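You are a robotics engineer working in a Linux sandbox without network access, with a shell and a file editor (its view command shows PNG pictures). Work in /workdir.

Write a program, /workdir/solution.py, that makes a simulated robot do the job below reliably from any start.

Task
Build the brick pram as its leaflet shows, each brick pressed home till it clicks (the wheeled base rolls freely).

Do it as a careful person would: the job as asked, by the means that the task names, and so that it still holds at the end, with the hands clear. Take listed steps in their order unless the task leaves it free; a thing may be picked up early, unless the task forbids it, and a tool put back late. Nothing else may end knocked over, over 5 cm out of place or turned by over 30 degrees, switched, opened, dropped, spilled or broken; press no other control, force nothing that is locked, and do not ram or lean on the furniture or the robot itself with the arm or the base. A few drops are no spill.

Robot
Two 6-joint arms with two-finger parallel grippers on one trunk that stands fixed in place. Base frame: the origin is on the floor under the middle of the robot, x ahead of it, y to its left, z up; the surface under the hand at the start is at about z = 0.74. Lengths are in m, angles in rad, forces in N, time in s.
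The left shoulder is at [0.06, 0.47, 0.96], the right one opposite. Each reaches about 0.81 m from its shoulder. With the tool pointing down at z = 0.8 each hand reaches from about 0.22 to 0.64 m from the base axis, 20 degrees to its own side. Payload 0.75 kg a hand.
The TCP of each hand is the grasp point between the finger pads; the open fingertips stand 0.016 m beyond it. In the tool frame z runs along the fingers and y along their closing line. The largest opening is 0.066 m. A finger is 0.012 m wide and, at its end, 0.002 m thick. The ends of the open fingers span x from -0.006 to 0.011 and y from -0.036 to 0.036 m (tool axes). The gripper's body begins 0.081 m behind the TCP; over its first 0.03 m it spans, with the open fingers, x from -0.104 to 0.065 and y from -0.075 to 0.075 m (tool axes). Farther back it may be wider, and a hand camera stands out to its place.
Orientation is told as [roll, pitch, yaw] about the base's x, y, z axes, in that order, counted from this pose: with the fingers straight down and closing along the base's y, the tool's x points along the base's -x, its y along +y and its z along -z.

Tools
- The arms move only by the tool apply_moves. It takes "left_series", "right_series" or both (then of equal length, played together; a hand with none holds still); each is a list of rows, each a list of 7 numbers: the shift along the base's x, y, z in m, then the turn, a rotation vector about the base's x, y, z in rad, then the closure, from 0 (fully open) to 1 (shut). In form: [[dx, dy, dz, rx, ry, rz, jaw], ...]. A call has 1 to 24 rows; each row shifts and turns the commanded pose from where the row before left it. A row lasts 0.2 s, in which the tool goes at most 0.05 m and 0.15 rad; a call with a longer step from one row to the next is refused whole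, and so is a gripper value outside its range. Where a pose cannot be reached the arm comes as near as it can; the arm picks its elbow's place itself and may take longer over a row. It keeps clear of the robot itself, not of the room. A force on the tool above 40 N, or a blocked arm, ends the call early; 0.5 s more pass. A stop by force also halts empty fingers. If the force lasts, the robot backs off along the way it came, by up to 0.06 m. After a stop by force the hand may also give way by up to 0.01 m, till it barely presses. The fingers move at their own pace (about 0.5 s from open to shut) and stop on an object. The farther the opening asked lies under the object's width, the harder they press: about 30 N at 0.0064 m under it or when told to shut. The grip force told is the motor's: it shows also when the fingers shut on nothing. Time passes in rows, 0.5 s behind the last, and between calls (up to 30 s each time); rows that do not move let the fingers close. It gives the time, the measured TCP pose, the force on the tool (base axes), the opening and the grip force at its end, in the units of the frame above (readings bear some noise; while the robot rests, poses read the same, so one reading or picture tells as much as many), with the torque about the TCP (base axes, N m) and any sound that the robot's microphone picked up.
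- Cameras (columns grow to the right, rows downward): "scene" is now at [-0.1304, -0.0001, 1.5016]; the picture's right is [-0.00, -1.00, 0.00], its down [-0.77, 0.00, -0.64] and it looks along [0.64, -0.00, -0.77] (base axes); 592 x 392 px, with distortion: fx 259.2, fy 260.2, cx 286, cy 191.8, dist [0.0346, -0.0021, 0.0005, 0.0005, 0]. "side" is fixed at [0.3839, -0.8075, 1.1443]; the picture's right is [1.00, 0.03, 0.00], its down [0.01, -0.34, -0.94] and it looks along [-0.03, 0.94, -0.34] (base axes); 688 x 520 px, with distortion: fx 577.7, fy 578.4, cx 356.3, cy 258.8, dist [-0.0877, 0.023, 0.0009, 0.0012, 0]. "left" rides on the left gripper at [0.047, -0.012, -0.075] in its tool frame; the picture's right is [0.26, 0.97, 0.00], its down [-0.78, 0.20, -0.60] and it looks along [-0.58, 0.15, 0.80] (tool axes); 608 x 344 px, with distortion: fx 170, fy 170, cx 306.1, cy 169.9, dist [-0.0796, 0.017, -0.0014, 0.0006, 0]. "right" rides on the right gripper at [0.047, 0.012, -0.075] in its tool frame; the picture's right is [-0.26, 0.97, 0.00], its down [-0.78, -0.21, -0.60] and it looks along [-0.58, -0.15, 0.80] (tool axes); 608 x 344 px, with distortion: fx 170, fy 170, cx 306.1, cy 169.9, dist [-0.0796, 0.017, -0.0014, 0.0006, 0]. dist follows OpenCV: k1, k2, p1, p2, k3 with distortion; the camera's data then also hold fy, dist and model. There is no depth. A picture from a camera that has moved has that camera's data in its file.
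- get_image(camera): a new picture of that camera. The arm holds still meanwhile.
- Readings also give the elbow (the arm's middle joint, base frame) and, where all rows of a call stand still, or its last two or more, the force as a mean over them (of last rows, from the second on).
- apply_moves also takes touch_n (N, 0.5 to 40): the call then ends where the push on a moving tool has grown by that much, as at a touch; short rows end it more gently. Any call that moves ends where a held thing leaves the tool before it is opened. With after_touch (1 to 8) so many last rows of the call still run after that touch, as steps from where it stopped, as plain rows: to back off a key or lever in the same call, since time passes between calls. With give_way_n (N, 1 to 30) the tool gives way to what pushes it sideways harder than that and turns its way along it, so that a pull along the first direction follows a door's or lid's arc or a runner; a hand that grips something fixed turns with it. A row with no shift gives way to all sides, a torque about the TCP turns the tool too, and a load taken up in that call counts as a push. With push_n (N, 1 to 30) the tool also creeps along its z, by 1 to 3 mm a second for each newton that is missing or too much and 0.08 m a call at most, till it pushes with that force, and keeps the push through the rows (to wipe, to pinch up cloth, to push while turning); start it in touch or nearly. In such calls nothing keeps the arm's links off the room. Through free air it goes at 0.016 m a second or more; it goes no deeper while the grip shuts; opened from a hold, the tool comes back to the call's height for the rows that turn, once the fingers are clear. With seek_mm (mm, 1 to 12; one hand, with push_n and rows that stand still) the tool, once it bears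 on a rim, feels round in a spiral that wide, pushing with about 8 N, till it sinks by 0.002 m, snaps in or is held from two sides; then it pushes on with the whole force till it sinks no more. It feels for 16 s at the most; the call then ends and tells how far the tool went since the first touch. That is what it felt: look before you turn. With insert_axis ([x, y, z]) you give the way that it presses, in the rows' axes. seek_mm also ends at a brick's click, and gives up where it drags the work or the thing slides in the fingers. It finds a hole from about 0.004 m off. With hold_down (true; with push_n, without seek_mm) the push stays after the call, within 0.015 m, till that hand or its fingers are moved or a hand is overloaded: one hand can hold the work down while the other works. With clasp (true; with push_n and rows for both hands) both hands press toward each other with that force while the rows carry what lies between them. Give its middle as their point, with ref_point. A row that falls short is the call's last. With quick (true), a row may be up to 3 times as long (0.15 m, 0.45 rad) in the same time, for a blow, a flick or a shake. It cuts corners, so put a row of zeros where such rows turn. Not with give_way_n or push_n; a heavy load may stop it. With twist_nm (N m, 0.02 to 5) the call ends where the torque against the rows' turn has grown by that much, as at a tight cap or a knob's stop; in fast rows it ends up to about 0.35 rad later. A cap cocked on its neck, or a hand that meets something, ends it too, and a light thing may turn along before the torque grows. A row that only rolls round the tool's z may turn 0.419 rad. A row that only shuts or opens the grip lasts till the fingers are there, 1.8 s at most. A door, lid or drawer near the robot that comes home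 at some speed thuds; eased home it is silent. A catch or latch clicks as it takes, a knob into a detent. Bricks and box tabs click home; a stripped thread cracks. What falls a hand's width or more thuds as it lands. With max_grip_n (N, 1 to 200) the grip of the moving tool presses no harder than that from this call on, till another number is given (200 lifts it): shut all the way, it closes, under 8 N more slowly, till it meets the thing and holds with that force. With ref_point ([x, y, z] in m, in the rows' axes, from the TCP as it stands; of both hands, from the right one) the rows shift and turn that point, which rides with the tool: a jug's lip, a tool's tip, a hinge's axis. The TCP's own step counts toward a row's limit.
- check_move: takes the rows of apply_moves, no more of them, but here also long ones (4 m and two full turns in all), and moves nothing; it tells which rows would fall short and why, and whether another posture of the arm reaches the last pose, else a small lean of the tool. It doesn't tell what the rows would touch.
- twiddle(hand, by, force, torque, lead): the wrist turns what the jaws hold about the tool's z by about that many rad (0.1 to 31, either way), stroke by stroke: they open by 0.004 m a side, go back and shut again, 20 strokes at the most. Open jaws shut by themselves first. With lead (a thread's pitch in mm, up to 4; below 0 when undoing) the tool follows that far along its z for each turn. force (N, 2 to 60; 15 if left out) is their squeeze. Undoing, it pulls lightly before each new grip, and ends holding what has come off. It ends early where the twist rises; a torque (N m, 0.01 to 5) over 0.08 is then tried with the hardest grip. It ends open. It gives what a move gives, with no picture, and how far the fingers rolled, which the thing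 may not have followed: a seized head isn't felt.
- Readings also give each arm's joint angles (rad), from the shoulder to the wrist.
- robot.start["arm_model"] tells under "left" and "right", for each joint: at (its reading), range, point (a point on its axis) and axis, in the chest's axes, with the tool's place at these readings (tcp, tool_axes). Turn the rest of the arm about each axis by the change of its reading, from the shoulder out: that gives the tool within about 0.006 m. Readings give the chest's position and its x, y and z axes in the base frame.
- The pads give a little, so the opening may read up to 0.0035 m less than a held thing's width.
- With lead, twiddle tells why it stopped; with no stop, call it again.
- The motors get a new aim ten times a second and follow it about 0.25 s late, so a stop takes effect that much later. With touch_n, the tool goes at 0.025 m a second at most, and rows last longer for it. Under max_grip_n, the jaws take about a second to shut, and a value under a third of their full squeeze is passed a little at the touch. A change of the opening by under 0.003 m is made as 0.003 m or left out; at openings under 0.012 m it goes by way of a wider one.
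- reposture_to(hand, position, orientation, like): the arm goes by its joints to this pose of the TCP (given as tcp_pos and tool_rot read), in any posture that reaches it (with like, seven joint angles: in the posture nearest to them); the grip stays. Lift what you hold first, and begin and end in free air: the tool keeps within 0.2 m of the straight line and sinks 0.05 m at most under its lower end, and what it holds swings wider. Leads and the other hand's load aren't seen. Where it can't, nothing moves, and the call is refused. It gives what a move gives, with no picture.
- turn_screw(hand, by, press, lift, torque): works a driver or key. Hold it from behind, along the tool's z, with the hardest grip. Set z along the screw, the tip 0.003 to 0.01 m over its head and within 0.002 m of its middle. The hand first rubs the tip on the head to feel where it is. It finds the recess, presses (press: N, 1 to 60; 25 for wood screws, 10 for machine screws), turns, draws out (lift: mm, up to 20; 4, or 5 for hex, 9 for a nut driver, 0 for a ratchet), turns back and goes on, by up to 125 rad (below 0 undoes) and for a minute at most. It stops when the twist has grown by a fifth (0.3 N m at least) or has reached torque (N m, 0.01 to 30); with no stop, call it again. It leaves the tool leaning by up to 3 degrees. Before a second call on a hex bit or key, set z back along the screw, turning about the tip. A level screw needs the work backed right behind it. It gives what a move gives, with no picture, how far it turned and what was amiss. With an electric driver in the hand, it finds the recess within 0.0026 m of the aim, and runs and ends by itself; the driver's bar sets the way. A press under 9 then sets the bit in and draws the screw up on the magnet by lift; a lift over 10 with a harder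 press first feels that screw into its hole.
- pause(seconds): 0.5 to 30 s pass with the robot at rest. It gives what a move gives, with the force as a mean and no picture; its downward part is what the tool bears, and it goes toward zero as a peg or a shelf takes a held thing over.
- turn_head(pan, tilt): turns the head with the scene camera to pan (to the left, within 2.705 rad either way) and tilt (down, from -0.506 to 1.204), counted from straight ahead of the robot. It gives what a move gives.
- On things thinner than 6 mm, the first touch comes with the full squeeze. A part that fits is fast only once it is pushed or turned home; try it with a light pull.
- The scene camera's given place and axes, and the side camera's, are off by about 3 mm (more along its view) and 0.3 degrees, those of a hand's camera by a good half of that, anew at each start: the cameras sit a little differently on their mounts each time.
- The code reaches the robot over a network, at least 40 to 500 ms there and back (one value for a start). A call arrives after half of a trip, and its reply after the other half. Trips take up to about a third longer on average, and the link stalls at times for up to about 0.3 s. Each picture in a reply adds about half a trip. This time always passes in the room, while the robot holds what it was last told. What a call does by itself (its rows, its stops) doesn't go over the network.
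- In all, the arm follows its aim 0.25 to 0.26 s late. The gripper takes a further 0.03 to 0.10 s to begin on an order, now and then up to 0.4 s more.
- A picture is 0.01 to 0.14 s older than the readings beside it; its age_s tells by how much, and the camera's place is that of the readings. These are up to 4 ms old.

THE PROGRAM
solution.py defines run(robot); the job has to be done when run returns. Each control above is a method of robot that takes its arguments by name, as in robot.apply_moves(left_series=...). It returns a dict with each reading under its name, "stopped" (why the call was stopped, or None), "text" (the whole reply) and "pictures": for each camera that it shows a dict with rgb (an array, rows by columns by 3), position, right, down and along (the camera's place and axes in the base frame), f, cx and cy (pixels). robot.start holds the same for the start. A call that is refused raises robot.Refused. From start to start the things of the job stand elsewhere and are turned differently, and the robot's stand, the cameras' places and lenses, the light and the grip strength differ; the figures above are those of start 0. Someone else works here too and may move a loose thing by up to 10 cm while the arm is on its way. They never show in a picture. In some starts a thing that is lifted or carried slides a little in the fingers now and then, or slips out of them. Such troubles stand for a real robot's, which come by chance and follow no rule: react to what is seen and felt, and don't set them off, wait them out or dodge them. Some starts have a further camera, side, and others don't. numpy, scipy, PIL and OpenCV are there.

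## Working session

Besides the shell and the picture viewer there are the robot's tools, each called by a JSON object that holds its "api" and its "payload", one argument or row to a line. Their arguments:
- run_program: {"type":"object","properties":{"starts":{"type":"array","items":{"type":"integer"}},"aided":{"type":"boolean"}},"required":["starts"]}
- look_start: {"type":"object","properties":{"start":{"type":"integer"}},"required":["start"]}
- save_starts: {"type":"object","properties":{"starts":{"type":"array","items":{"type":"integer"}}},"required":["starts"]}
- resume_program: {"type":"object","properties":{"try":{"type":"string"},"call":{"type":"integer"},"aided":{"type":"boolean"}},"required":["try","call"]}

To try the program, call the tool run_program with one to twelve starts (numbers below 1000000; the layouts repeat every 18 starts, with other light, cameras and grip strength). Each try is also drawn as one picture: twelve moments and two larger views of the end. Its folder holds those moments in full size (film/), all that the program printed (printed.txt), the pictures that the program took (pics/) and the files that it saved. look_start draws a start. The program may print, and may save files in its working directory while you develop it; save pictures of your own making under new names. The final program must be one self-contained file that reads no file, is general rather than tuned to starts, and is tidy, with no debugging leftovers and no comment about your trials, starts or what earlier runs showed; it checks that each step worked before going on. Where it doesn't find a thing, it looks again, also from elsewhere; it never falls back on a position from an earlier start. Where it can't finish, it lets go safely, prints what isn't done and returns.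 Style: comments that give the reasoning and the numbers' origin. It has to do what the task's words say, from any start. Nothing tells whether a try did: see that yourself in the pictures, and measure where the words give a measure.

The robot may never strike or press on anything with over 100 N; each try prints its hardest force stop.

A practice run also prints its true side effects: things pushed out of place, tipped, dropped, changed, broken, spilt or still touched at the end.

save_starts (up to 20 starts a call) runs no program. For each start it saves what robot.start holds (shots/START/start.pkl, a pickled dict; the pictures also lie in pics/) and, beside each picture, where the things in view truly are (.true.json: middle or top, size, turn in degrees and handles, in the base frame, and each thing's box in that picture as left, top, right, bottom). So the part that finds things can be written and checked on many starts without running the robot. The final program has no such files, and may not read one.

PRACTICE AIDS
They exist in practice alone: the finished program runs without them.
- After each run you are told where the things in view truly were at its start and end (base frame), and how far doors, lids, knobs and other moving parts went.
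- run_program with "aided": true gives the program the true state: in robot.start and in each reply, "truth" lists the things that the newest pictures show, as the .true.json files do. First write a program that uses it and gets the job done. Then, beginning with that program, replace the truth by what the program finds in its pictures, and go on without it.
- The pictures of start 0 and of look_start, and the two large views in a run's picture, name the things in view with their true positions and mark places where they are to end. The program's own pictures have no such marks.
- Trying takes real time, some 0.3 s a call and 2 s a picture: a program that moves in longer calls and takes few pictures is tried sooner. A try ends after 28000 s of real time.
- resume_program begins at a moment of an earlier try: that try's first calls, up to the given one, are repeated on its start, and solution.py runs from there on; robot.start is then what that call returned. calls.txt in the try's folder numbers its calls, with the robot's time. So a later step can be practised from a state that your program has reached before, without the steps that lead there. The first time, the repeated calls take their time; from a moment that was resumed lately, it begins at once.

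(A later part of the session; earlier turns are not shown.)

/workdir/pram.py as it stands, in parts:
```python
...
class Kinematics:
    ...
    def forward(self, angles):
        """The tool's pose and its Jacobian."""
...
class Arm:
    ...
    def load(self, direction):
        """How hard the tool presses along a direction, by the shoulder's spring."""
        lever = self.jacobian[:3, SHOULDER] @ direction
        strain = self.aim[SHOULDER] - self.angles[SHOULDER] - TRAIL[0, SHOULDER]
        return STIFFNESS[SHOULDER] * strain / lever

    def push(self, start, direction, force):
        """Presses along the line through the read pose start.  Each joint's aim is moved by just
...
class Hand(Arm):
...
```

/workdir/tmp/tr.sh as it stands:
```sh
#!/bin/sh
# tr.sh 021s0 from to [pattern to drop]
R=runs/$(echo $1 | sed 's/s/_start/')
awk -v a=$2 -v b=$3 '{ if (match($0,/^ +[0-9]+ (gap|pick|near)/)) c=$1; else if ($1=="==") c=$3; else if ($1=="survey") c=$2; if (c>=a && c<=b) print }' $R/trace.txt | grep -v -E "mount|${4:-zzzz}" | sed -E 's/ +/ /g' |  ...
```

```bash
cd /workdir && sed -n '256,266p' runs/021_start0/calls.txt | cut -c1-200; cat > solution.py <<'E'
import sys,pickle; sys.path.insert(0,'/workdir'); sys.path.insert(0,'/workdir/tmp')
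import numpy as np, pram
from pram import *
def run(robot):
    L=pickle.load(open('/workdir/runs/021_start0/log.pkl','rb'))[0]
    e=[d for k,d in L if k=='look' and d['call']==257][0]
    st=[d for k,d in L if k=='look' and d['call']==245][0]['read']
    print(list(robot.start.keys()))
    S=pickle.load(open('/workdir/shots/0/start.pkl','rb'))
    class R:
        start=S
        def apply_moves(s,**k):
            r=robot.apply_moves(**k); print('MOVE',r.get('heard'),r['stopped'],r[e['side']+'_tcp_pos'],r[e['side']+'_ft_force'],r['clock']); return r
    h=Hand(R(),e['side']); h.aim=e['aim']; h.angles=e['angles']; h.read_pose,h.jacobian=h.kinematics.forward(h.angles); h.closure=1.0
    for f in (32,36,40,44):
        h.push(st,-Z,f)
        r=robot.get_image(camera=e['side']); print('PIC',list(r.keys()),r['text'][:400])
        print([ (t) for t in r['truth'] if 'base' in str(t) or 'blue' in str(t)][:3] if f==44 else '')
E
```

```text
256 319.6 s apply_moves
257 320.0 s get_image
258 322.1 s apply_moves
259 322.4 s get_image
260 324.4 s apply_moves
261 324.9 s get_image
262 327.0 s apply_moves
263 327.5 s get_image
264 329.6 s apply_moves
265 330.0 s get_image
266 332.8 s apply_moves
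```

{"api": "resume_program", "payload": {
  "try": "021_start0",
  "call": 257,
  "aided": true
}}

```text
start 0: the program ran to its end; ended at 330 s after 8 calls; force stops 1, the hardest at 43 N; side effects: pram is still touched; picture: runs/022_start0/film.png
truly, at the start (base frame, m): dark grey wheeled base middle [0.416, 0.023, 0.767], turned 2.0 degrees; blue two-by-four brick middle [0.403, -0.299, 0.761], turned 98.0 degrees; white two-by-four brick middle [0.327, 0.243, 0.761], turned 92.0 degrees; blue two-by-four brick middle [0.391, 0.215, 0.761], turned 94.0 degrees; white two-by-two brick middle [0.389, 0.363, 0.761], turned 95.0 degrees; pink two-by-two building plate middle [0.394, 0.296, 0.754], turned 87.0 degrees; blue one-by-four brick middle [0.423, -0.217, 0.761], turned 138.0 degrees; blue one-by-four brick middle [0.279, -0.152, 0.761], turned 92.0 degrees; red two-by-four brick middle [0.406, -0.145, 0.761], turned 93.0 degrees; red two-by-four brick middle [0.326, 0.342, 0.761], turned 93.0 degrees; red two-by-four sloped brick middle [0.338, -0.15, 0.761], turned 3.0 degrees; yellow round brick middle [0.269, 0.369, 0.761], turned -90.0 degrees; yellow round brick middle [0.276, -0.222, 0.761], turned 115.0 degrees; yellow one-by-four brick middle [0.27, 0.192, 0.761], turned 92.0 degrees; black one-by-four building plate middle [0.269, 0.293, 0.754], turned -90.0 degrees; toy wheel middle [0.381, 0.063, 0.763], turned to 0.0 degrees (shut 0.0, open 360.0)
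truly, at the end (base frame, m): dark grey wheeled base middle [0.308, 0.006, 0.767], turned -4.0 degrees; blue two-by-four brick middle [0.403, -0.299, 0.761], turned 98.0 degrees; white two-by-four brick middle [0.308, 0.006, 0.793], turned 86.0 degrees; blue two-by-four brick middle [0.34, 0.004, 0.793], turned 86.0 degrees; white two-by-two brick middle [0.389, 0.363, 0.761], turned 95.0 degrees; pink two-by-two building plate middle [0.394, 0.296, 0.754], turned 87.0 degrees; blue one-by-four brick middle [0.423, -0.217, 0.761], turned 138.0 degrees; blue one-by-four brick middle [0.279, -0.152, 0.761], turned 92.0 degrees; red two-by-four brick middle [0.406, -0.144, 0.761], turned 93.0 degrees; red two-by-four brick middle [0.326, 0.342, 0.761], turned 93.0 degrees; red two-by-four sloped brick middle [0.338, -0.15, 0.761], turned 3.0 degrees; yellow round brick middle [0.269, 0.369, 0.761], turned -90.0 degrees; yellow round brick middle [0.276, -0.221, 0.761], turned 115.0 degrees; yellow one-by-four brick middle [0.27, 0.192, 0.761], turned 92.0 degrees; black one-by-four building plate middle [0.269, 0.293, 0.754], turned -90.0 degrees; toy wheel middle [0.344, 0.044, 0.763], turned to -96.8 degrees (shut 0.0, open 360.0)
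truly, parts that move: toy wheel turns from 0 (shut) to 360 (open) degrees: 0 at the start, -127.1 to 13.6 on the way, -96.8 at the end
['stopped', 'text', 'clock', 'left_tcp_pos', 'left_tool_rot', 'left_ft_force', 'left_moment', 'left_width', 'left_gripper_force', 'left_joint angles', 'left_elbow', 'right_tcp_pos', 'right_tool_rot', 'right_ft_force', 'right_moment', 'right_width', 'right_gripper_force', 'right_joint angles', 'right_elbow', 'chest position', 'chest axes', 'head pan, tilt', 'stops so far', 'taken', 'truth', 'pictures', 'arm_model']
MOVE None None [0.3259, 0.0063, 0.8039] [-0.5, -5.6, 21.8] 322.0
PIC ['stopped', 'text', 'taken', 'truth', 'pictures'] taken

MOVE click None [0.3251, 0.0062, 0.8028] [1.2, -8.2, 28.3] 324.2
PIC ['stopped', 'text', 'taken', 'truth', 'pictures'] taken

MOVE None None [0.3251, 0.0064, 0.8025] [0.9, -7.0, 30.9] 326.5
PIC ['stopped', 'text', 'taken', 'truth', 'pictures'] taken

MOVE None None [0.3251, 0.0064, 0.8023] [-0.9, -5.7, 35.0] 328.9
PIC ['stopped', 'text', 'taken', 'truth', 'pictures'] taken
[{'name': 'dark grey wheeled base', 'centre': [0.308, 0.006, 0.767], 'size': [0.096, 0.09, 0.036], 'yaw': -4.0, 'tilt': 0, 'foot_top_z': [0.749, 0.785]}, {'name': 'blue two-by-four brick', 'centre': [0.403, -0.299, 0.761], 'size': [0.064, 0.032, 0.023], 'yaw': 98.0, 'tilt': 0, 'foot_top_z': [0.749, 0.772]}, {'name': 'blue two-by-four brick', 'centre': [0.34, 0.004, 0.793], 'size': [0.064, 0.032, 0.023], 'yaw': 86.0, 'tilt': 0, 'foot_top_z': [0.781, 0.804]}]
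```

```bash
cd /workdir && cat > solution.py <<'E'
import sys,pickle; sys.path.insert(0,'/workdir'); sys.path.insert(0,'/workdir/tmp')
import numpy as np
def run(robot):
    side='left'
    L=pickle.load(open('/workdir/runs/021_start0/log.pkl','rb'))[0]
    side=[d for k,d in L if k=='look' and d['call']==265][0]['side']
    def mv(rows,**k):
        r=robot.apply_moves(**{side+'_series':rows},**k); print('MOVE',rows[0],r.get('heard'),r['stopped'],r[side+'_tcp_pos'],r[side+'_tool_rot'],r[side+'_ft_force'],r[side+'_moment'],r['clock']); return r
    z=[0,0,0,0,0,0,1]
    mv([z,z])
    mv([[0,0,0.003,0,0,0,1],z])
    for i in range(3): mv([[0,0,0,0,0.015,0,1],z])
    for i in range(6): mv([[0,0,0,0,-0.015,0,1],z])
    for i in range(3): mv([[0,0,0,0,0.015,0,1],z])
    for i in range(2): mv([[0,0,0,0.015,0,0,1],z])
    for i in range(4): mv([[0,0,0,-0.015,0,0,1],z])
E
```

```text
(no output)
```

{"api": "resume_program", "payload": {
  "try": "021_start0",
  "call": 265
}}

```text
start 0: the program ran to its end; ended at 357 s after 20 calls; force stops 0; side effects: pram is still touched; picture: runs/023_start0/film.png
truly, at the start (base frame, m): dark grey wheeled base middle [0.416, 0.023, 0.767], turned 2.0 degrees; blue two-by-four brick middle [0.403, -0.299, 0.761], turned 98.0 degrees; white two-by-four brick middle [0.327, 0.243, 0.761], turned 92.0 degrees; blue two-by-four brick middle [0.391, 0.215, 0.761], turned 94.0 degrees; white two-by-two brick middle [0.389, 0.363, 0.761], turned 95.0 degrees; pink two-by-two building plate middle [0.394, 0.296, 0.754], turned 87.0 degrees; blue one-by-four brick middle [0.423, -0.217, 0.761], turned 138.0 degrees; blue one-by-four brick middle [0.279, -0.152, 0.761], turned 92.0 degrees; red two-by-four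 brick middle [0.406, -0.145, 0.761], turned 93.0 degrees; red two-by-four brick middle [0.326, 0.342, 0.761], turned 93.0 degrees; red two-by-four sloped brick middle [0.338, -0.15, 0.761], turned 3.0 degrees; yellow round brick middle [0.269, 0.369, 0.761], turned -90.0 degrees; yellow round brick middle [0.276, -0.222, 0.761], turned 115.0 degrees; yellow one-by-four brick middle [0.27, 0.192, 0.761], turned 92.0 degrees; black one-by-four building plate middle [0.269, 0.293, 0.754], turned -90.0 degrees; toy wheel middle [0.381, 0.063, 0.763], turned to 0.0 degrees (shut 0.0, open 360.0)
truly, at the end (base frame, m): dark grey wheeled base middle [0.305, 0.007, 0.767], turned -4.0 degrees; blue two-by-four brick middle [0.403, -0.299, 0.761], turned 98.0 degrees; white two-by-four brick middle [0.305, 0.007, 0.793], turned 86.0 degrees; blue two-by-four brick middle [0.337, 0.005, 0.793], turned 86.0 degrees; white two-by-two brick middle [0.39, 0.364, 0.761], turned 95.0 degrees; pink two-by-two building plate middle [0.394, 0.297, 0.754], turned 87.0 degrees; blue one-by-four brick middle [0.423, -0.217, 0.761], turned 138.0 degrees; blue one-by-four brick middle [0.279, -0.152, 0.761], turned 92.0 degrees; red two-by-four brick middle [0.406, -0.144, 0.761], turned 93.0 degrees; red two-by-four brick middle [0.326, 0.342, 0.761], turned 93.0 degrees; red two-by-four sloped brick middle [0.338, -0.149, 0.761], turned 3.0 degrees; yellow round brick middle [0.269, 0.37, 0.761], turned -90.0 degrees; yellow round brick middle [0.276, -0.221, 0.761], turned 115.0 degrees; yellow one-by-four brick middle [0.27, 0.192, 0.761], turned 92.0 degrees; black one-by-four building plate middle [0.269, 0.294, 0.754], turned -90.0 degrees; toy wheel middle [0.341, 0.044, 0.763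], turned to -109.3 degrees (shut 0.0, open 360.0)
truly, parts that move: toy wheel turns from 0 (shut) to 360 (open) degrees: 0 at the start, -168.1 to 0 on the way, -109.3 at the end
.3242, 0.0067, 0.8024] [0.037, 0.325, 3.107] [0.1, -7.2, 33.5] [-0.37, -0.4, -0.06] 332.9
MOVE [0, 0, 0, 0, 0.015, 0, 1] None None [0.3227, 0.0065, 0.8019] [0.037, 0.316, 3.105] [-0.8, -5.5, 34.9] [-0.38, -0.4, -0.01] 334.2
MOVE [0, 0, 0, 0, 0.015, 0, 1] None None [0.3195, 0.0066, 0.8018] [0.033, 0.291, 3.1] [-2.4, -2.9, 31.4] [-0.35, -0.44, -0.01] 335.5
MOVE [0, 0, 0, 0, 0.015, 0, 1] None None [0.3191, 0.0066, 0.8018] [0.037, 0.277, 3.096] [-1.5, -3.3, 27.9] [-0.51, -0.43, -0.2] 336.9
MOVE [0, 0, 0, 0, -0.015, 0, 1] None None [0.319, 0.0067, 0.8017] [0.033, 0.278, 3.098] [-2.2, -5.1, 27.3] [-0.57, 0.0, -0.21] 338.3
MOVE [0, 0, 0, 0, -0.015, 0, 1] None None [0.3212, 0.0068, 0.8013] [0.033, 0.302, 3.099] [1.0, -11.0, 30.8] [-0.01, 0.11, -0.1] 339.5
MOVE [0, 0, 0, 0, -0.015, 0, 1] None None [0.3221, 0.0069, 0.8012] [0.033, 0.312, 3.101] [1.1, -10.0, 30.7] [-0.07, 0.1, -0.06] 340.9
MOVE [0, 0, 0, 0, -0.015, 0, 1] None None [0.323, 0.0071, 0.8006] [0.033, 0.332, 3.103] [2.2, -10.8, 33.1] [-0.14, 0.15, -0.11] 342.2
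MOVE [0, 0, 0, 0, -0.015, 0, 1] None None [0.323, 0.0071, 0.8006] [0.033, 0.332, 3.103] [1.9, -10.7, 35.1] [-0.1, 0.02, -0.05] 343.5
MOVE [0, 0, 0, 0, -0.015, 0, 1] None None [0.3228, 0.0072, 0.8006] [0.033, 0.332, 3.103] [1.7, -10.4, 35.4] [0.0, -0.09, -0.05] 344.8
MOVE [0, 0, 0, 0, 0.015, 0, 1] None None [0.3226, 0.0072, 0.8005] [0.033, 0.332, 3.103] [-0.3, -9.0, 34.9] [-0.04, -0.43, -0.05] 346.1
MOVE [0, 0, 0, 0, 0.015, 0, 1] None None [0.3205, 0.0074, 0.8005] [0.035, 0.312, 3.101] [-0.9, -4.7, 35.5] [-0.24, -0.34, -0.02] 347.4
MOVE [0, 0, 0, 0, 0.015, 0, 1] None None [0.3174, 0.0074, 0.8005] [0.032, 0.295, 3.1] [-3.7, -3.0, 28.2] [-0.63, -0.31, -0.18] 348.7
MOVE [0, 0, 0, 0.015, 0, 0, 1] None None [0.3179, 0.0073, 0.8002] [0.023, 0.291, 3.099] [-2.9, -2.7, 25.5] [-0.85, -0.26, -0.26] 350.1
MOVE [0, 0, 0, 0.015, 0, 0, 1] None None [0.3179, 0.0072, 0.7998] [0.007, 0.286, 3.096] [-3.4, -4.4, 24.6] [-1.06, -0.25, -0.25] 351.4
MOVE [0, 0, 0, -0.015, 0, 0, 1] None None [0.3205, 0.0069, 0.7994] [0.014, 0.288, 3.098] [2.0, -11.9, 34.5] [0.02, -0.15, 0.07] 352.8
MOVE [0, 0, 0, -0.015, 0, 0, 1] None None [0.3224, 0.0071, 0.7989] [0.026, 0.29, 3.101] [2.4, -10.3, 35.7] [0.01, -0.13, 0.12] 354.1
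MOVE [0, 0, 0, -0.015, 0, 0, 1] None None [0.3235, 0.0073, 0.7986] [0.04, 0.293, 3.105] [2.5, -11.9, 34.7] [0.17, -0.16, 0.13] 355.4
MOVE [0, 0, 0, -0.015, 0, 0, 1] None None [0.3228, 0.0074, 0.7982] [0.054, 0.295, 3.109] [2.0, -11.4, 34.2] [0.21, -0.22, 0.16] 356.7
```

```bash
cd /workdir && head -4 runs/023_start0/printed.txt; python3 - <<'E'
import pickle,numpy as np
L=pickle.load(open('runs/021_start0/log.pkl','rb'))[0]
for k,d in L:
    if k=='look' and 257<=d['call']<=275: print(d['call'],d['read'][:3,3].round(4))
E
sh tmp/tr.sh 021s1 195 222 "stops so far|step"
```

```text
MOVE [0, 0, 0, 0, 0, 0, 1] None None [0.3246, 0.0066, 0.8024] [0.038, 0.327, 3.109] [-0.6, -4.8, 36.5] [-0.29, -0.3, 0.0] 331.5
MOVE [0, 0, 0.003, 0, 0, 0, 1] None None [0.3242, 0.0067, 0.8024] [0.037, 0.325, 3.107] [0.1, -7.2, 33.5] [-0.37, -0.4, -0.06] 332.9
MOVE [0, 0, 0, 0, 0.015, 0, 1] None None [0.3227, 0.0065, 0.8019] [0.037, 0.316, 3.105] [-0.8, -5.5, 34.9] [-0.38, -0.4, -0.01] 334.2
MOVE [0, 0, 0, 0, 0.015, 0, 1] None None [0.3195, 0.0066, 0.8018] [0.033, 0.291, 3.1] [-2.4, -2.9, 31.4] [-0.35, -0.44, -0.01] 335.5
257 [0.3278 0.0059 0.8056]
259 [0.326  0.0062 0.8036]
261 [0.3251 0.0063 0.8028]
263 [0.3249 0.0064 0.8026]
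265 [0.3251 0.0064 0.8025]
268 [3.259e-01 2.000e-04 8.218e-01]
270 [0.3302 0.0035 0.8123]
272 [0.3336 0.0011 0.8288]
274 [ 3.311e-01 -7.000e-04  8.310e-01]
 196 gap -0.23 -0.08 0.35 0.49 -0.49 -0.02 load 33.1 held -0.19 -0.21 0.59 -0.40 1.74 0.16 tip 0.1 0.1 sup 0.98 0.91
 push 36 read 35.9 load 37.4 drift [-1.387 -0.202 -3.797] clicks 1
 198 gap -0.27 -0.03 0.35 0.60 -0.39 -0.06 load 37.4 held -0.20 -0.16 0.67 -0.31 1.82 0.13 tip 0.1 0.1 sup 0.98 0.90
 push 40 read 0.9 load 3.2 drift [-1.084 0.194 -3.203] clicks 1
 200 gap -0.27 -0.10 0.36 0.44 -0.36 -0.04 load 3.2 held -0.25 -0.23 0.63 -0.45 1.91 0.14 tip 0.1 -0.0 sup 0.98 0.91
 sink -3.0
 203 gap 4.86 0.17 11.04 -0.63 -2.45 0.68 load -14.9 held -0.21 -0.23 0.65 -0.49 1.77 0.13 tip -0.2 1.2 sup 0.98 0.42
 205 gap -0.19 -0.16 0.53 0.29 -0.48 -0.10 load 7.2 held -0.23 -0.28 0.58 -0.53 1.82 0.09 tip -0.0 0.0 sup 0.98 0.92
 207 gap -0.23 -0.17 0.32 0.34 -0.43 -0.08 load -14.3 held -0.25 -0.31 0.42 -0.51 1.81 0.08 tip -0.0 0.0 sup 0.98 0.91
 209 gap -0.29 -0.11 0.36 0.44 -0.33 -0.09 load -14.8 held -0.28 -0.25 0.50 -0.43 1.92 0.07 tip -0.0 -0.0 sup 0.98 0.90
 211 gap -0.31 -0.15 0.31 0.34 -0.24 -0.09 load -15.5 held -0.30 -0.31 0.45 -0.57 2.00 0.06 tip -0.0 -0.0 sup 0.98 0.85
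 213 gap -0.28 -0.14 0.44 0.43 -0.31 -0.08 load -16.1 held -0.31 -0.28 0.50 -0.45 1.96 0.09 tip 0.0 -0.0 sup 0.98 0.88
 215 gap -0.22 -0.13 0.51 0.39 -0.42 -0.13 load -13.9 held -0.27 -0.23 0.57 -0.40 1.86 0.07 tip -0.0 -0.0 sup 0.98 0.91
 217 gap -0.28 -0.09 0.49 0.39 -0.28 -0.10 load -16.0 held -0.29 -0.22 0.62 -0.39 1.95 0.05 tip 0.0 -0.0 sup 0.98 0.89
 219 gap -0.25 -0.06 0.53 0.48 -0.32 -0.09 load -15.0 held -0.28 -0.19 0.63 -0.31 1.91 0.07 tip -0.0 -0.0 sup 0.98 0.89
 sink 2.0
 221 gap -0.29 -0.03 0.44 0.49 -0.30 -0.06 load 4.3 held -0.28 -0.17 0.61 -0.26 1.88 0.06 tip 0.1 0.0 sup 0.98 0.89
```

```bash
cd /workdir && cat > tmp/lag.py <<'E'
import pickle,numpy as np,glob,sys
sys.path.insert(0,'/workdir')
np.set_printoptions(precision=1,suppress=True,linewidth=200)
for run in sorted(glob.glob('runs/019_*')+glob.glob('runs/021_*')):
    L=pickle.load(open(run+'/log.pkl','rb'))[0]
    gaps={d['call']:d['gap'] for k,d in L if k=='gap'}
    looks=[d for k,d in L if k=='look']
    groups={}
    for a,b in zip(looks,looks[1:]):
        if a['side']!=b['side'] or b['call']-a['call']!=2: continue
        if b['call'] in gaps and gaps[b['call']][2]<0.0056: continue
        dq=b['angles']-a['angles']; lag=(b['aim']-b['angles'])*1e3
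        key=(b['side'],round(b['angles'][1]/0.12),round(b['angles'][2]/0.2),b['call'] in gaps)
        g=groups.setdefault(key,dict(q=[],up=[[] for _ in range(6)],dn=[[] for _ in range(6)]))
        g['q'].append(b['angles'])
        for j in range(6):
            if dq[j]>0.002: g['up'][j].append(lag[j])
            if dq[j]<-0.002: g['dn'][j].append(lag[j])
    for key,g in sorted(groups.items()):
        if len(g['q'])<5: continue
        q=np.mean(g['q'],0)
        print(run[5:8],run[-1],key[0][0],'fit' if key[3] else 'pck','n%3d'%len(g['q']),'q1 %.2f q2 %.2f q4 %.2f'%(q[1],q[2],q[4]),' | '.join('%s/%s'%tuple('%5.1f'%np.median(x[j]) if x[j] else '    .' for x in(g['up'],g['dn'])) for j in range(6)))
E
python3 tmp/lag.py
```

```text
019 0 l pck n 11 q1 0.40 q2 2.09 q4 0.46   4.2/ -0.8 |   1.1/-32.8 |   1.3/ -8.4 |  -1.9/ -5.1 |   1.2/ -8.9 |   4.8/  5.1
019 0 l fit n 11 q1 0.65 q2 1.49 q4 0.73   5.3/    . |  -5.6/    . |  -0.2/-12.8 |   3.5/ -2.4 |  -2.8/ -6.5 |   3.5/ -2.8
019 0 l fit n  7 q1 0.71 q2 1.35 q4 0.91   2.5/ -3.4 |   2.1/-44.5 |  -3.5/-18.9 |   6.5/  0.1 |  -0.0/ -1.2 |   0.5/ -2.8
019 0 l pck n  7 q1 0.81 q2 1.23 q4 0.93   2.0/ -5.1 |  -9.5/    . |   6.2/ -6.8 |   1.9/ -5.9 |  -1.8/ -0.4 |   3.0/ -2.2
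019 1 r pck n  9 q1 0.89 q2 1.08 q4 0.99   2.8/ -3.9 |  -7.7/-49.4 |  -4.7/ -9.8 |  -4.3/ -2.3 |  -1.0/  0.8 |   1.8/  1.1
021 0 l pck n 12 q1 0.35 q2 2.08 q4 0.55   0.2/ -3.6 |  -3.2/-36.8 |   4.6/ -8.1 |  -2.9/ -5.1 |  -1.4/ -3.3 |   4.0/ -1.5
021 0 l fit n  6 q1 0.63 q2 1.51 q4 0.73   4.0/ -1.9 |  -7.4/    . |   0.8/-16.0 |   0.4/  1.7 |   3.5/ -3.1 |   5.8/  4.6
021 0 l fit n 43 q1 0.71 q2 1.37 q4 0.90   4.4/ -2.0 |  13.9/-30.9 |  -0.2/ -8.5 |  -1.6/ -2.9 |   4.8/ -0.9 |   3.2/  0.2
021 0 l pck n 10 q1 0.81 q2 1.24 q4 0.93   1.3/ -5.1 |  -5.7/-50.8 |   1.2/ -4.8 |  -2.6/ -2.7 |   0.1/ -2.0 |  -1.7/  0.8
021 0 r pck n  8 q1 0.32 q2 2.27 q4 0.28   5.4/ -3.2 |  -2.2/-37.4 |     ./    . |  -1.4/-23.3 |     ./ -9.9 |  26.6/ -2.5
021 0 r fit n  8 q1 0.75 q2 1.24 q4 1.06   4.4/ -2.0 |  -3.8/    . |  10.5/-15.2 |  -1.6/  2.2 |   4.6/ -7.4 |   5.4/ -1.2
021 1 l pck n 12 q1 0.49 q2 1.77 q4 0.72   3.9/    . |  -1.8/-41.8 |   1.2/-11.3 |  -0.7/ -2.7 |   0.8/ -2.6 |   1.2/  2.9
021 1 l pck n  9 q1 0.57 q2 1.77 q4 0.62   3.5/ -2.6 |  -3.9/    . |   3.1/-14.6 |   4.4/ -5.8 |   5.7/  0.6 |   4.5/ -8.7
021 1 l fit n  8 q1 0.67 q2 1.47 q4 0.72   2.0/ -0.7 |  -3.3/-46.1 |  -2.6/    . |   3.6/  1.4 |   2.0/ -2.5 |  -0.5/ -2.3
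021 1 r pck n 14 q1 0.34 q2 2.19 q4 0.43   2.5/ -1.6 |  -0.4/    . |   7.5/-12.9 |  16.9/ -2.4 |   5.3/ -8.1 |   1.5/-12.1
021 1 r pck n  5 q1 0.88 q2 1.08 q4 0.99     ./ -4.4 |  -6.6/    . |     ./-13.8 |   1.3/    . |   2.1/ -3.1 |   1.5/  1.9
021 1 r fit n  7 q1 0.79 q2 1.15 q4 1.05     ./ -1.0 |  20.5/    . |   4.6/ -4.0 |  -0.3/  0.6 |  -6.4/ -5.0 |   6.0/ 10.1
021 2 l pck n  5 q1 0.63 q2 1.62 q4 0.71     ./ -4.2 |  -5.3/-47.8 |   5.0/    . |   5.3/ -5.4 |     ./ -8.8 |   5.6/ -8.9
021 2 l fit n  6 q1 0.85 q2 1.09 q4 1.05     ./  0.4 |     ./-50.8 |  -1.4/    . |  -1.0/ -4.5 |   1.0/ -2.5 |   2.9/  3.3
021 2 l fit n 21 q1 0.84 q2 1.14 q4 0.97   2.0/ -1.6 |  -5.7/-51.7 |     ./-10.0 |   3.3/  0.6 |   0.1/ -4.7 |  -0.1/ -0.9
021 2 l pck n 32 q1 0.96 q2 1.03 q4 0.89   2.3/ -1.5 |  -3.6/-51.3 |   2.1/-11.2 |  -3.1/ -2.5 |   0.6/ -3.1 |   3.4/  0.1
021 2 r pck n  7 q1 0.51 q2 1.95 q4 0.77   3.3/ -8.0 |  -2.2/-41.9 |   3.9/ -8.5 |   7.8/ -5.4 |   1.6/-12.7 |   8.4/-10.7
021 2 r pck n  6 q1 0.77 q2 1.61 q4 1.32     ./ -3.9 |  -2.3/-44.8 |   4.6/ -7.2 |   9.9/    . |   4.6/ -4.3 |  -1.3/ -6.0
021 2 r pck n 18 q1 0.80 q2 1.57 q4 1.35   1.3/ -3.0 |  -2.2/-45.3 |  -0.6/ -8.1 |   6.6/  1.4 |   3.8/ -3.2 |   1.2/ -7.5
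021 2 r fit n  7 q1 0.92 q2 1.01 q4 1.07   4.2/ -3.2 |   1.3/-51.4 |  -5.0/-16.5 |   8.0/ -4.5 |   2.9/  0.3 |   2.6/-12.1
021 4 l pck n  5 q1 0.57 q2 1.78 q4 0.57   2.2/ -2.8 |  -2.4/    . |  -1.8/-11.5 |   3.4/ -7.0 |     ./ -4.2 |   5.4/ -3.5
021 4 l fit n  7 q1 0.81 q2 1.20 q4 0.98   2.5/ -4.5 |  -5.6/-42.7 |   2.7/    . |   3.6/ -4.2 |  -3.1/ -5.9 |   5.3/ -6.8
021 4 r pck n 27 q1 0.27 q2 2.34 q4 0.55   1.1/ -4.1 |   1.9/-31.1 |   4.8/-11.7 |   6.6/ -3.7 |   1.1/ -2.7 |   8.1/ -6.5
021 4 r pck n  5 q1 0.91 q2 1.06 q4 1.00     ./    . |  -5.9/    . |   5.8/ -5.2 |     ./ -3.6 |   4.5/ -6.2 |   3.3/  3.1
```

```bash
cd /workdir && python3 - <<'E'
import pickle,numpy as np
np.set_printoptions(precision=1,suppress=True,linewidth=200)
L=pickle.load(open('runs/021_start0/log.pkl','rb'))[0]
for k,d in L:
    if k=='look' and 105<=d['call']<=212: print(d['call'],d['side'],(d['angles']*1e3).round(0),(d['aim']-d['angles'])*1e3,(d['read'][:3,3]*1e3).round(0))
E
grep -n -E "^==|>>|!!" runs/021_start0/trace.txt | cut -c1-150 | head
```

```text
109 left [  772.   333.  2047.  -421.   555. -1918.] [-8.2 -5.8  4.1 -0.2 -9.1 -3.3] [383. 216. 818.]
111 left [  811.   383.  2100.  -598.   465. -1691.] [  0.2  -5.4   4.3 -13.1  -4.4  10.7] [373. 214. 792.]
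113 left [  802.   387.  2096.  -590.   473. -1703.] [-7.3 -5.7 -8.1 -3.5 -2.3 -3.1] [375. 217. 791.]
115 left [  799.   407.  2095.  -632.   449. -1662.] [-4.6 -6.5 -6.5 -5.1 -4.3  3.8] [378. 216. 785.]
117 left [  799.   419.  2094.  -642.   445. -1655.] [-4.6 -3.1 -5.5  5.  -0.5 -3.4] [378. 217. 781.]
119 left [  799.   445.  2093.  -662.   425. -1627.] [ -6.6  -5.3   5.6  -5.  -14.8  -0.4] [377. 217. 772.]
122 left [  796.   326.  2086.  -527.   521. -1777.] [ -2.3 -35.3  -7.2  -6.1  -5.8   0.5] [378. 217. 815.]
124 left [ 1141.   648.  1373.  -389.   955. -1827.] [ -0.   -0.7 -20.7   6.9   4.   -2.4] [340.   8. 847.]
126 left [ 1121.   697.  1328.  -343.   970. -1878.] [ -7.6  -3.1 -18.5   6.4   4.5 -12.5] [345.   7. 831.]
128 left [ 1118.   698.  1325.  -341.   963. -1878.] [ -1.9  -4.4 -12.7  -1.8  -2.5   0.3] [347.   6. 832.]
130 left [ 1127.   724.  1354.  -368.   903. -1840.] [ 1.4 -3.4 -5.9  2.  -0.9 -2.7] [344.   5. 812.]
132 left [ 1128.   727.  1356.  -371.   903. -1829.] [ 0.5 -7.4 -7.8 -1.9 -1.   3.2] [343.   5. 809.]
139 left [ 1130.   731.  1353.  -373.   901. -1822.] [ -1.2 -23.8  -4.6   0.3   1.7  -4.1] [343.   4. 809.]
141 left [ 1138.   731.  1353.  -372.   901. -1819.] [  1.2 -23.7  -5.1  -1.    1.9  -6.6] [339.   2. 808.]
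143 left [ 1138.   731.  1359.  -380.   896. -1815.] [-0.2 10.   1.8 10.   5.  -2.1] [339.   3. 807.]
145 left [ 1139.   730.  1362.  -384.   893. -1812.] [-1.  21.1  4.1 14.9  6.5 -4.3] [339.   3. 807.]
147 left [ 1140.   730.  1362.  -386.   892. -1809.] [-1.3 30.1  8.3 18.6  8.4 -6.4] [339.   3. 807.]
149 left [ 1140.   730.  1362.  -384.   893. -1810.] [-1.4 38.2 13.8 18.7  7.7 -5.9] [339.   3. 807.]
151 left [ 1140.   730.  1362.  -384.   893. -1810.] [-1.6 46.8 18.5 20.3  8.4 -5.9] [339.   3. 807.]
153 left [ 1140.   730.  1363.  -386.   891. -1808.] [-1.8 55.8 21.6 24.5 10.9 -7.7] [339.   3. 807.]
155 left [ 1140.   729.  1365.  -387.   890. -1808.] [-2.  65.  25.2 26.9 12.4 -7.6] [339.   3. 807.]
157 left [ 1141.   728.  1366.  -391.   890. -1805.] [0. 0. 0. 0. 0. 0.] [339.   3. 807.]
160 left [ 1140.   693.  1359.  -391.   887. -1805.] [  0.9 -28.8   4.9  -1.6   2.4   1.4] [343.  -4. 828.]
162 left [ 1129.   700.  1366.  -352.   908. -1841.] [-4.3 15.1 -1.7  1.   2.5 -1.3] [340.   5. 820.]
164 left [ 1127.   701.  1366.  -356.   890. -1838.] [ -2.5   9.9  12.  -10.3 -10.3  10.4] [342.   2. 820.]
166 left [ 1127.   704.  1366.  -356.   887. -1836.] [-2.1 12.5 10.9 -9.9 -7.9  8.6] [342.   2. 819.]
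168 left [ 1126.   709.  1370.  -356.   883. -1830.] [-1.1 10.7  8.8  4.  -3.3  1.9] [342.   3. 815.]
170 left [ 1126.   710.  1374.  -351.   883. -1838.] [-1.5  9.4 10.3 -1.6 -3.   0.7] [341.   4. 813.]
172 left [ 1126.   711.  1375.  -349.   887. -1840.] [-1.3  9.9  9.1 -3.7  0.5  3.1] [340.   5. 812.]
174 left [ 1125.   711.  1371.  -354.   890. -1841.] [ -0.7  13.2 -10.9   1.3   4.4  -1. ] [341.   5. 813.]
176 left [ 1126.   711.  1368.  -342.   890. -1848.] [-0.7 11.8 -7.8 -4.7  5.6  2.9] [340.   4. 814.]
178 left [ 1126.   716.  1366.  -344.   890. -1847.] [-0.8 14.1 -6.  -3.4  5.4  2.5] [340.   4. 812.]
181 left [ 1125.   680.  1365.  -347.   888. -1843.] [  0.7 -31.7   1.5  -1.2  -0.1   0.6] [344.  -1. 831.]
183 left [ 1125.   705.  1372.  -344.   893. -1843.] [ 0.5 19.8 -5.9 -1.7 11.7 -4.4] [340.   5. 816.]
185 left [ 1125.   708.  1367.  -344.   900. -1845.] [ 0.4 14.8 -9.3 -8.5  4.8  0.2] [340.   6. 815.]
187 left [ 1125.   710.  1365.  -348.   888. -1845.] [ 0.5 13.4 -7.  -4.3 -1.  -4. ] [342.   3. 815.]
189 left [ 1131.   711.  1379.  -370.   884. -1824.] [ 4.2 10.8  3.2 -2.9  3.1  7.4] [340.   6. 811.]
191 left [ 1131.   711.  1374.  -367.   885. -1824.] [ 3.7 10.3 -8.3 -2.4  2.6  7.5] [340.   4. 813.]
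193 left [ 1131.   712.  1371.  -366.   886. -1828.] [ 3.6 11.1 -5.  -3.1 12.1  0.9] [341.   4. 813.]
195 left [ 1132.   713.  1370.  -368.   899. -1820.] [ 2.8 11.  -4.7 -0.   4.1  1.5] [340.   6. 813.]
197 left [ 1124.   713.  1367.  -351.   892. -1842.] [-1.5  9.5 -1.4 -0.2 -5.   1.3] [342.   5. 813.]
199 left [ 1123.   715.  1368.  -353.   884. -1841.] [-0.4 15.9 -2.5  2.1  3.1 -0.2] [343.   5. 812.]
202 left [ 1123.   679.  1364.  -349.   887. -1841.] [  1.1 -31.    2.8  -6.3  -2.5   2.6] [345.  -1. 833.]
204 left [ 1136.   708.  1381.  -388.   883. -1806.] [ 6.8 13.6  4.3 -7.6  1.6  6.8] [340.   5. 814.]
206 left [ 1138.   710.  1382.  -385.   883. -1805.] [ 4.4 11.3  3.4  0.5  2.3  5.7] [339.   4. 813.]
208 left [ 1139.   710.  1382.  -387.   883. -1803.] [ 4.1 11.2  3.  -8.5  1.8  6.5] [339.   5. 812.]
210 left [ 1139.   711.  1383.  -387.   883. -1803.] [ 3.8 10.8  2.3 -8.5  2.1  6.7] [339.   5. 812.]
212 left [ 1139.   711.  1383.  -387.   883. -1803.] [ 3.7  9.5  1.7 -9.3  2.3  8.1] [338.   5. 811.]
2:== call 6 real 8s: left wheeled base -> None tilt 20 camside [0.9 0. ] stretch 509
29:== call 49 real 107s: left white 2x4 -> [0. 0. 0.] tilt 20 camside [-0.1 -0.9] stretch 478
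60:     !! 96 apply_moves ['heard: click']
63:>> Fitted the white 2x4 of step 2.
65:== call 105 real 249s: left blue 2x4 -> [32.  0.  0.] tilt 20 camside [ 0.9 -0. ] stretch 507
99:     !! 156 apply_moves ['stops so far: 1, the hardest at 43 N', 'stopped in row 3 (left hand): the force on the tool passed its limit at 43 N (the
102:     !! 158 apply_moves ['stops so far: 1, the hardest at 43 N']
104:     !! 159 apply_moves ['stops so far: 1, the hardest at 43 N']
106:     !! 161 apply_moves ['stops so far: 1, the hardest at 43 N']
109:     !! 163 apply_moves ['stops so far: 1, the hardest at 43 N']
```

```bash
cd /workdir && sh tmp/tr.sh 021s0 124 160 "stops so far|zzz" | sed -E 's/held.*tip/tip/'; echo; sh tmp/tr.sh 021s0 70 100 "stops so far" | sed -E 's/held.*tip/tip/'
```

```text
 124 gap -3.69 2.26 42.94 -0.66 -2.54 0.26 load 3.0 tip 0.0 0.0 sup 1.00 0.95
 126 gap 0.90 2.80 27.51 0.59 0.15 0.00 load 1.9 tip -0.0 0.0 sup 1.00 0.95
 128 gap 1.73 1.43 27.54 0.45 0.59 0.10 load 1.2 tip 0.0 0.0 sup 0.98 0.95
 130 gap 0.20 0.04 7.67 0.35 -0.30 -0.20 load 1.7 tip 0.0 -0.0 sup 0.98 0.88
 step . 2.9/ 3.5 . -1.9/ -2.9 . 10.5/ 10.9
 132 gap 0.18 1.22 5.80 0.52 -0.37 0.36 load -0.2 tip -0.0 -0.0 sup 0.98 0.90
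 sink 3.7
 139 gap 0.72 -0.42 5.00 0.29 -0.54 0.47 load -7.9 tip 0.1 0.0 sup 0.98 0.90
 step 1.5/ 7.8 . . . . . 
 141 gap -0.04 -2.95 4.29 0.31 -0.26 0.07 load -7.9 tip 0.1 -0.1 sup 0.98 0.89
 land -> True
 push 8 read 12.7 load 8.0 drift [ 0.299 0.914 -1.098] clicks 1
 143 gap 0.08 -1.85 4.01 0.62 -0.63 0.06 load 8.0 tip -0.0 0.1 sup 0.98 0.90
 push 12 read 16.4 load 13.2 drift [ 0.194 1.006 -1.303] clicks 1
 145 gap 0.07 -1.90 3.91 0.46 -0.83 0.05 load 13.2 tip 0.1 0.1 sup 0.98 0.90
 push 16 read 20.8 load 17.5 drift [ 0.306 0.894 -1.307] clicks 1
 147 gap 0.15 -1.84 4.05 0.58 -1.06 0.03 load 17.5 tip -0.0 0.2 sup 0.98 0.90
 push 20 read 23.3 load 21.3 drift [-0.006 0.911 -1.403] clicks 1
 149 gap 0.04 -1.87 4.00 0.50 -0.79 0.03 load 21.3 tip 0.0 0.2 sup 0.98 0.90
 push 24 read 27.9 load 25.3 drift [-0.103 0.91 -1.501] clicks 1
 151 gap 0.08 -1.87 3.80 0.46 -0.96 0.02 load 25.3 tip 0.0 0.2 sup 0.98 0.89
 push 28 read 33.0 load 29.6 drift [-0.003 1.014 -1.605] clicks 1
 153 gap 0.14 -1.83 3.94 0.32 -1.09 0.02 load 29.6 tip 0.1 0.2 sup 0.98 0.90
 push 32 read 33.3 load 33.9 drift [-0.09 1.093 -1.618] clicks 1
 155 gap 0.18 -1.87 4.05 0.27 -1.20 0.01 load 33.9 tip 0.1 0.3 sup 0.98 0.90
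 push 36 read 5.4 load 3.3 drift [ 0.019 1.296 -1.108] clicks 1
 157 gap 0.28 -1.84 4.18 0.31 -1.56 0.01 load 3.3 tip 0.0 0.2 sup 0.98 0.90
 sink -3.0
 160 gap 3.66 -10.16 25.50 -2.24 -2.60 0.06 load -10.1 tip 0.1 0.3 sup 0.92 0.95
 step -12.6/-11.3 28.5/ 6.3 . 40.5/ 38.5 22.3/ 21.2 -37.8/-35.9

 71 gap 0.32 0.58 5.96 0.38 -0.28 0.08 load -0.9 tip -0.0 0.0 sup 0.97 0.88
 sink 3.8
 78 gap 2.02 -1.21 5.47 0.16 -0.39 0.20 load -7.9 tip 0.1 -0.0 sup 1.00 0.88
 land -> False
 sink -3.0
 81 gap 2.96 -2.23 8.20 -0.01 -0.38 0.23 load -19.3 tip -0.0 -0.2 sup 0.99 0.83
 step . -3.2/ -2.5 11.9/ 11.8 1.9/ -0.1 . . 
 83 gap 0.14 1.14 5.25 0.39 -0.04 0.08 load -18.9 tip -0.0 -0.0 sup 0.97 0.91
 sink 3.1
 85 gap -0.28 1.58 5.04 0.21 0.06 0.51 load 3.2 tip 0.1 0.1 sup 0.95 0.92
 step 8.5/ 1.6 . . . . . 
 87 gap -0.30 0.76 4.97 0.01 0.18 0.56 load 3.1 tip -0.0 -0.0 sup 0.96 0.92
 step 5.7/ 4.2 . . . . . 
 89 gap -0.30 -0.31 3.80 -0.13 0.05 0.23 load 2.1 tip 0.2 0.2 sup 0.97 0.90
 land -> True
 push 8 read 13.4 load 7.8 drift [-0.02 0.01 -0.29] clicks 0
 91 gap -0.33 -0.32 3.66 -0.08 0.10 0.31 load 7.8 tip 0.1 0.2 sup 0.97 0.90
 push 12 read 17.5 load 12.2 drift [-0.415 0.126 -0.49 ] clicks 0
 93 gap -0.30 -0.32 3.32 -0.32 0.25 0.28 load 12.2 tip 0.3 0.1 sup 0.97 0.90
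 push 16 read 18.1 load 16.4 drift [-0.91 0.2 -1.002] clicks 0
 95 gap -0.25 -0.35 2.93 -0.30 0.24 0.26 load 16.4 tip 0.2 0.1 sup 0.97 0.89
 !! 96 apply_moves ['heard: click']
 push 20 read 24.2 load 20.6 drift [-4.196 0.295 -3.292] clicks 1
 97 gap -0.23 -0.24 0.77 -0.16 0.28 0.12 load 20.6 tip 0.3 0.2 sup 0.97 0.90
>> Fitted the white 2x4 of step 2.
```

```bash
cd /workdir && sh tmp/tr.sh 021s4 45 146 "stops so far|step|pick" | sed -E 's/held.*tip/tip/; s/ sup.*//; s/drift//' 
```

```text
 54 gap -1.98 5.91 20.88 0.76 0.47 1.22 load -0.9 tip -0.0 0.0
 56 gap -1.79 1.27 12.09 0.90 0.38 0.07 load -1.3 tip -0.0 0.0
 58 gap 0.19 0.63 6.46 0.04 0.04 -0.27 load -1.5 tip 0.0 -0.0
 sink 4.3
 60 gap -0.02 1.37 5.15 -0.42 -0.02 0.14 load 3.0 tip 0.1 0.1
 62 gap -0.38 -0.17 3.99 -0.19 -0.01 0.16 load 2.4 tip 0.2 0.2
 land -> True
 push 8 read 13.2 load 7.9  [-0.194 0.1 -0.407] clicks 0
 64 gap -0.37 -0.15 3.73 -0.17 0.03 0.17 load 7.9 tip 0.2 0.2
 push 12 read 14.8 load 12.3  [-0.599 0.197 -0.507] clicks 0
 66 gap -0.35 -0.11 3.58 -0.07 -0.01 0.09 load 12.3 tip 0.2 0.3
 push 16 read 19.7 load 16.1  [-1.606 0.124 -0.997] clicks 0
 68 gap -0.30 -0.13 3.41 -0.02 0.27 0.10 load 16.1 tip 0.1 0.2
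 !! 69 apply_moves ['heard: click']
 push 20 read 23.4 load 20.2  [-4.402 0.122 -3.391] clicks 1
 70 gap -0.27 -0.10 0.80 0.23 0.02 0.06 load 20.2 tip 0.2 0.4
 survey 78 13/13 worst 7mm 10deg pram -2 3 0deg
== call 78 real 148s: left blue 2x4 -> [32. 0. 0.] tilt 20 camside [ 0.9 -0. ] stretch 533
 82 near entry 12.6 level True lean [1.429 2.946 0.013] bias [ 2.773 12.04 -0.772]
 sink 6.5
 97 gap -0.36 2.39 40.15 0.25 0.99 1.07 load 2.9 tip 0.0 -0.0
 99 gap 1.87 0.90 28.04 0.62 -0.02 0.07 load 0.8 tip -0.0 0.0
 101 gap 2.51 0.66 7.81 0.22 0.48 -0.01 load 0.4 tip 0.0 0.0
 103 gap 0.56 -0.31 6.22 0.33 -0.48 0.15 load -0.4 tip -0.0 -0.0
 105 gap 0.58 0.06 4.57 0.81 -0.12 -0.87 load -0.8 tip 0.0 0.0
 107 gap 0.75 -0.05 4.30 0.96 0.52 -1.37 load -19.6 tip -0.0 0.0
 109 gap 0.73 0.44 5.00 0.13 1.13 -0.69 load -18.7 tip 0.0 -0.0
 111 gap -0.06 2.60 6.19 0.57 -0.47 0.34 load -17.6 tip -0.0 0.0
 113 gap 1.38 0.46 7.40 0.00 -1.69 0.67 load -17.2 tip 0.0 -0.0
 115 gap 0.54 0.05 6.24 -0.51 -0.19 0.13 load -16.1 tip -0.0 -0.0
 117 gap 0.56 -0.99 8.29 -0.52 -0.10 -0.16 load -15.1 tip -0.0 -0.0
 sink 6.2
 119 gap 0.47 -0.23 4.14 -0.18 0.86 -0.26 load 2.9 tip 0.1 0.3
 121 gap 0.24 -0.54 3.92 -0.00 1.02 -0.33 load 2.1 tip 0.1 0.2
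 123 gap 0.21 -0.62 4.03 0.04 1.08 -0.32 load 2.0 tip 0.1 0.3
 125 gap 0.23 -0.67 4.04 0.13 0.91 -0.43 load 2.1 tip 0.1 0.3
 127 gap 0.17 -0.66 4.00 0.21 1.01 -0.40 load 1.8 tip 0.1 0.2
 129 gap 0.21 -0.72 4.05 0.12 1.00 -0.36 load 1.6 tip 0.1 0.3
 land -> True
 push 8 read 14.8 load 8.1  [ 0.612 0.183 -0.215] clicks 1
 131 gap 0.08 -0.88 3.74 0.21 0.22 -0.91 load 8.1 tip 0.1 0.2
 push 12 read 18.3 load 12.5  [ 0.808 0.095 -0.301] clicks 1
 133 gap 0.18 -0.90 3.79 0.11 -0.21 -0.95 load 12.5 tip 0.0 0.3
 push 16 read 20.6 load 16.6  [-0.298 -0.016 -0.599] clicks 1
 135 gap 0.14 -0.92 3.62 0.31 0.01 -1.08 load 16.6 tip 0.1 0.3
 push 20 read 21.4 load 20.8  [-0.603 0. -0.702] clicks 1
 137 gap 0.10 -0.77 3.69 0.48 0.28 -1.17 load 20.8 tip 0.1 0.3
 push 24 read 29.9 load 25.0  [-0.19 0.49 -1.003] clicks 1
 139 gap 0.18 -0.17 3.77 0.75 0.25 -1.01 load 25.0 tip 0.1 0.4
 push 28 read 26.2 load 28.8  [-3.684 1.188 -4.511] clicks 1
 141 gap -0.59 -0.00 0.61 1.01 1.57 -0.01 load 28.8 tip 0.1 0.4
 !! 142 apply_moves ['heard: click']
 push 32 read 29.6 load 35.2  [-4.265 1.253 -6.01 ] clicks 2
 143 gap -0.68 0.13 0.18 -0.01 1.82 0.04 load 35.2 tip 0.1 0.4
```

```bash
cd /workdir && sh tmp/tr.sh 021s4 151 230 "stops so far|zzz" | sed -E 's/held.*tip/tip/' | cut -c1-120 | head -70
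```

```text
 survey 152 12/12 worst 6mm 8deg pram -6 3 -1deg
== call 152 real 325s: right blue 2x4 -> [-32. 0. 0.] tilt 20 camside [ 0.9 -0. ] stretch 509
 154 near entry 12.6 level True lean [ 0.09 0.118 -0.007] bias [-8.473 3.456 -3.941]
 156 pick 1.14 2.10 24.40 0.78 -1.46 0.13 lean -1.2 -0.4 sup 0.97
 158 pick -0.13 1.03 21.75 0.56 -0.71 -0.30 lean -1.7 -0.7 sup 0.97
 step . 29.9/ 24.5 -17.0/-13.6 . . -2.3/ -2.5
 160 pick 0.05 2.64 16.66 0.10 -0.53 -0.86 lean -1.9 -0.7 sup 0.97
 step -9.7/ -8.9 . . 16.3/ 15.4 -12.1/ -9.7 -37.6/-34.2
 162 pick -0.29 4.54 15.62 0.10 -0.39 -0.25 lean -2.4 -0.9 sup 0.95
 step -8.3/-10.9 -2.4/-12.5 . 19.9/ 23.8 . -28.1/-34.5
 164 pick -0.66 5.93 18.98 0.22 -0.17 0.05 lean -3.0 -0.9 sup 0.96
 step -4.9/ -3.1 10.3/ 8.2 . 5.3/ 2.1 . -3.3/ 0.1
 166 pick 0.25 4.81 16.59 -0.08 -0.50 -0.26 lean -3.4 -1.0 sup 0.93
 step -5.6/ -3.7 . . 17.6/ 12.2 . -21.4/-15.8
 168 pick 0.28 3.97 16.05 -0.40 -0.37 -0.28 lean -3.7 -1.0 sup 0.92
 sink 7.0
 170 pick 0.69 2.29 12.05 -2.27 -0.62 -0.24 lean -4.4 -0.0 sup 0.92
 172 pick 1.02 3.35 20.65 1.00 -0.85 0.18 lean -5.0 -0.7 sup 0.93
 step -7.8/ -8.5 20.4/ 11.3 -12.5/ -9.3 33.2/ 24.4 . -35.3/-31.0
 174 pick 0.62 4.93 17.72 0.61 -0.50 0.29 lean -5.5 -0.7 sup 0.92
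 step -1.9/ -5.6 6.5/ 3.7 . 9.0/ 19.0 . -6.7/-21.4
 176 pick 0.59 4.97 17.47 0.75 -0.54 0.31 lean -5.8 -1.1 sup 0.93
 step -3.7/ -2.3 5.2/ 0.9 . 14.0/ 10.4 . -14.0/-14.0
 178 pick 0.36 4.62 16.79 0.36 -0.44 0.47 lean -6.0 -1.0 sup 0.92
 step -4.4/ -2.0 2.8/ 6.1 . 13.9/ 12.6 . -9.5/ -4.6
 180 pick 0.23 3.33 15.29 0.47 -0.07 -0.10 lean -6.0 -1.3 sup 0.92
 sink 6.2
 182 pick 0.18 2.78 13.84 -0.22 -0.22 0.03 lean -6.4 -1.0 sup 0.89
 184 pick -0.78 3.54 18.93 0.48 0.39 0.38 lean -6.1 -0.7 sup 0.90
 step 12.8/ 11.6 16.2/ 16.3 . -49.6/-52.5 . 60.9/ 60.3
 186 pick 1.07 2.14 14.34 0.77 -0.77 0.17 lean -5.9 -1.1 sup 0.88
 sink 5.3
 188 pick 0.97 2.06 13.82 0.27 -0.76 0.36 lean -5.9 -0.8 sup 0.91
 190 pick -1.06 4.28 18.72 0.31 0.27 0.92 lean -5.7 -0.5 sup 0.91
 step 5.8/ 9.2 13.8/ 16.4 . -31.0/-27.9 . 48.4/ 51.7
 192 pick -0.08 0.92 14.27 0.34 -0.21 -0.29 lean -5.2 -0.8 sup 0.92
 step -8.9/ -5.4 -2.7/-10.2 -7.6/ -7.8 25.9/ 23.3 . -41.7/-34.6
 194 pick -1.52 6.14 18.73 1.05 0.53 0.33 lean -5.1 -0.9 sup 0.93
 step -9.4/ -9.3 10.0/ 3.6 . 9.1/ 20.4 . -15.0/-21.2
 196 pick -0.42 6.61 18.17 0.88 0.33 -0.04 lean -5.8 -1.0 sup 0.92
 step . 9.1/ 0.7 . -1.7/ -3.6 8.3/ 5.1 . 
 198 pick -0.32 6.36 17.81 -0.18 0.34 -0.05 lean -5.8 -0.3 sup 0.92
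 step . . 16.1/ 6.6 -22.8/-14.2 -17.4/-12.3 22.7/ 15.6
 200 pick -0.54 6.59 18.35 0.87 0.20 0.19 lean -5.6 -0.7 sup 0.92
 step -13.0/ -7.1 6.5/ -3.5 . 29.7/ 19.3 . -36.8/-28.1
 202 pick -0.77 5.99 18.02 0.53 0.48 0.55 lean -6.0 -0.6 sup 0.89
 sink 8.9
 204 pick -0.85 6.08 18.13 0.52 0.47 0.68 lean -6.3 -0.8 sup 0.90
 206 pick -0.67 5.95 17.71 0.27 0.17 0.28 lean -6.2 -0.3 sup 0.92
 step -11.4/ -7.9 4.7/ -3.0 . 23.4/ 23.5 . -24.3/-27.8
 208 pick 0.72 5.98 13.49 -2.65 -0.68 -2.36 lean -8.3 1.4 sup 0.72
 step -13.8/-22.7 -37.1/-44.8 52.7/ 54.8 -20.1/-24.0 -72.8/-73.3 -21.7/-28.7
>> Setback at the blue 2x4 of step 2: it is no longer where it was.
 survey 217 11/12 worst 6mm 8deg pram -6 3 -1deg; MISSED blue 2x4 [0.37, -0.466, 1.053]
>> Setback at the blue 2x4 of step 2: the next brick is not in view or out of reach.
 survey 218 11/12 worst 6mm 8deg pram -6 3 -1deg; MISSED blue 2x4 [0.37, -0.466, 1.053]
>> Setback at the blue 2x4 of step 2: the next brick is not in view or out of reach.
>> Not fitted: blue 2x4 of step 2, pink 2x2 plate of step 3, white 2x2 of step 3, blue 1x4 of step 4, blue 1x4 of step 4
```

```bash
cd /workdir && rm -f tmp/a.png && python3 tmp/ov.py runs/021_start4 158 166 186 198 && ls -la tmp/a.png
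```

```text
-rw-r--r-- 1 agent agent 1511430 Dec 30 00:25 tmp/a.png
```

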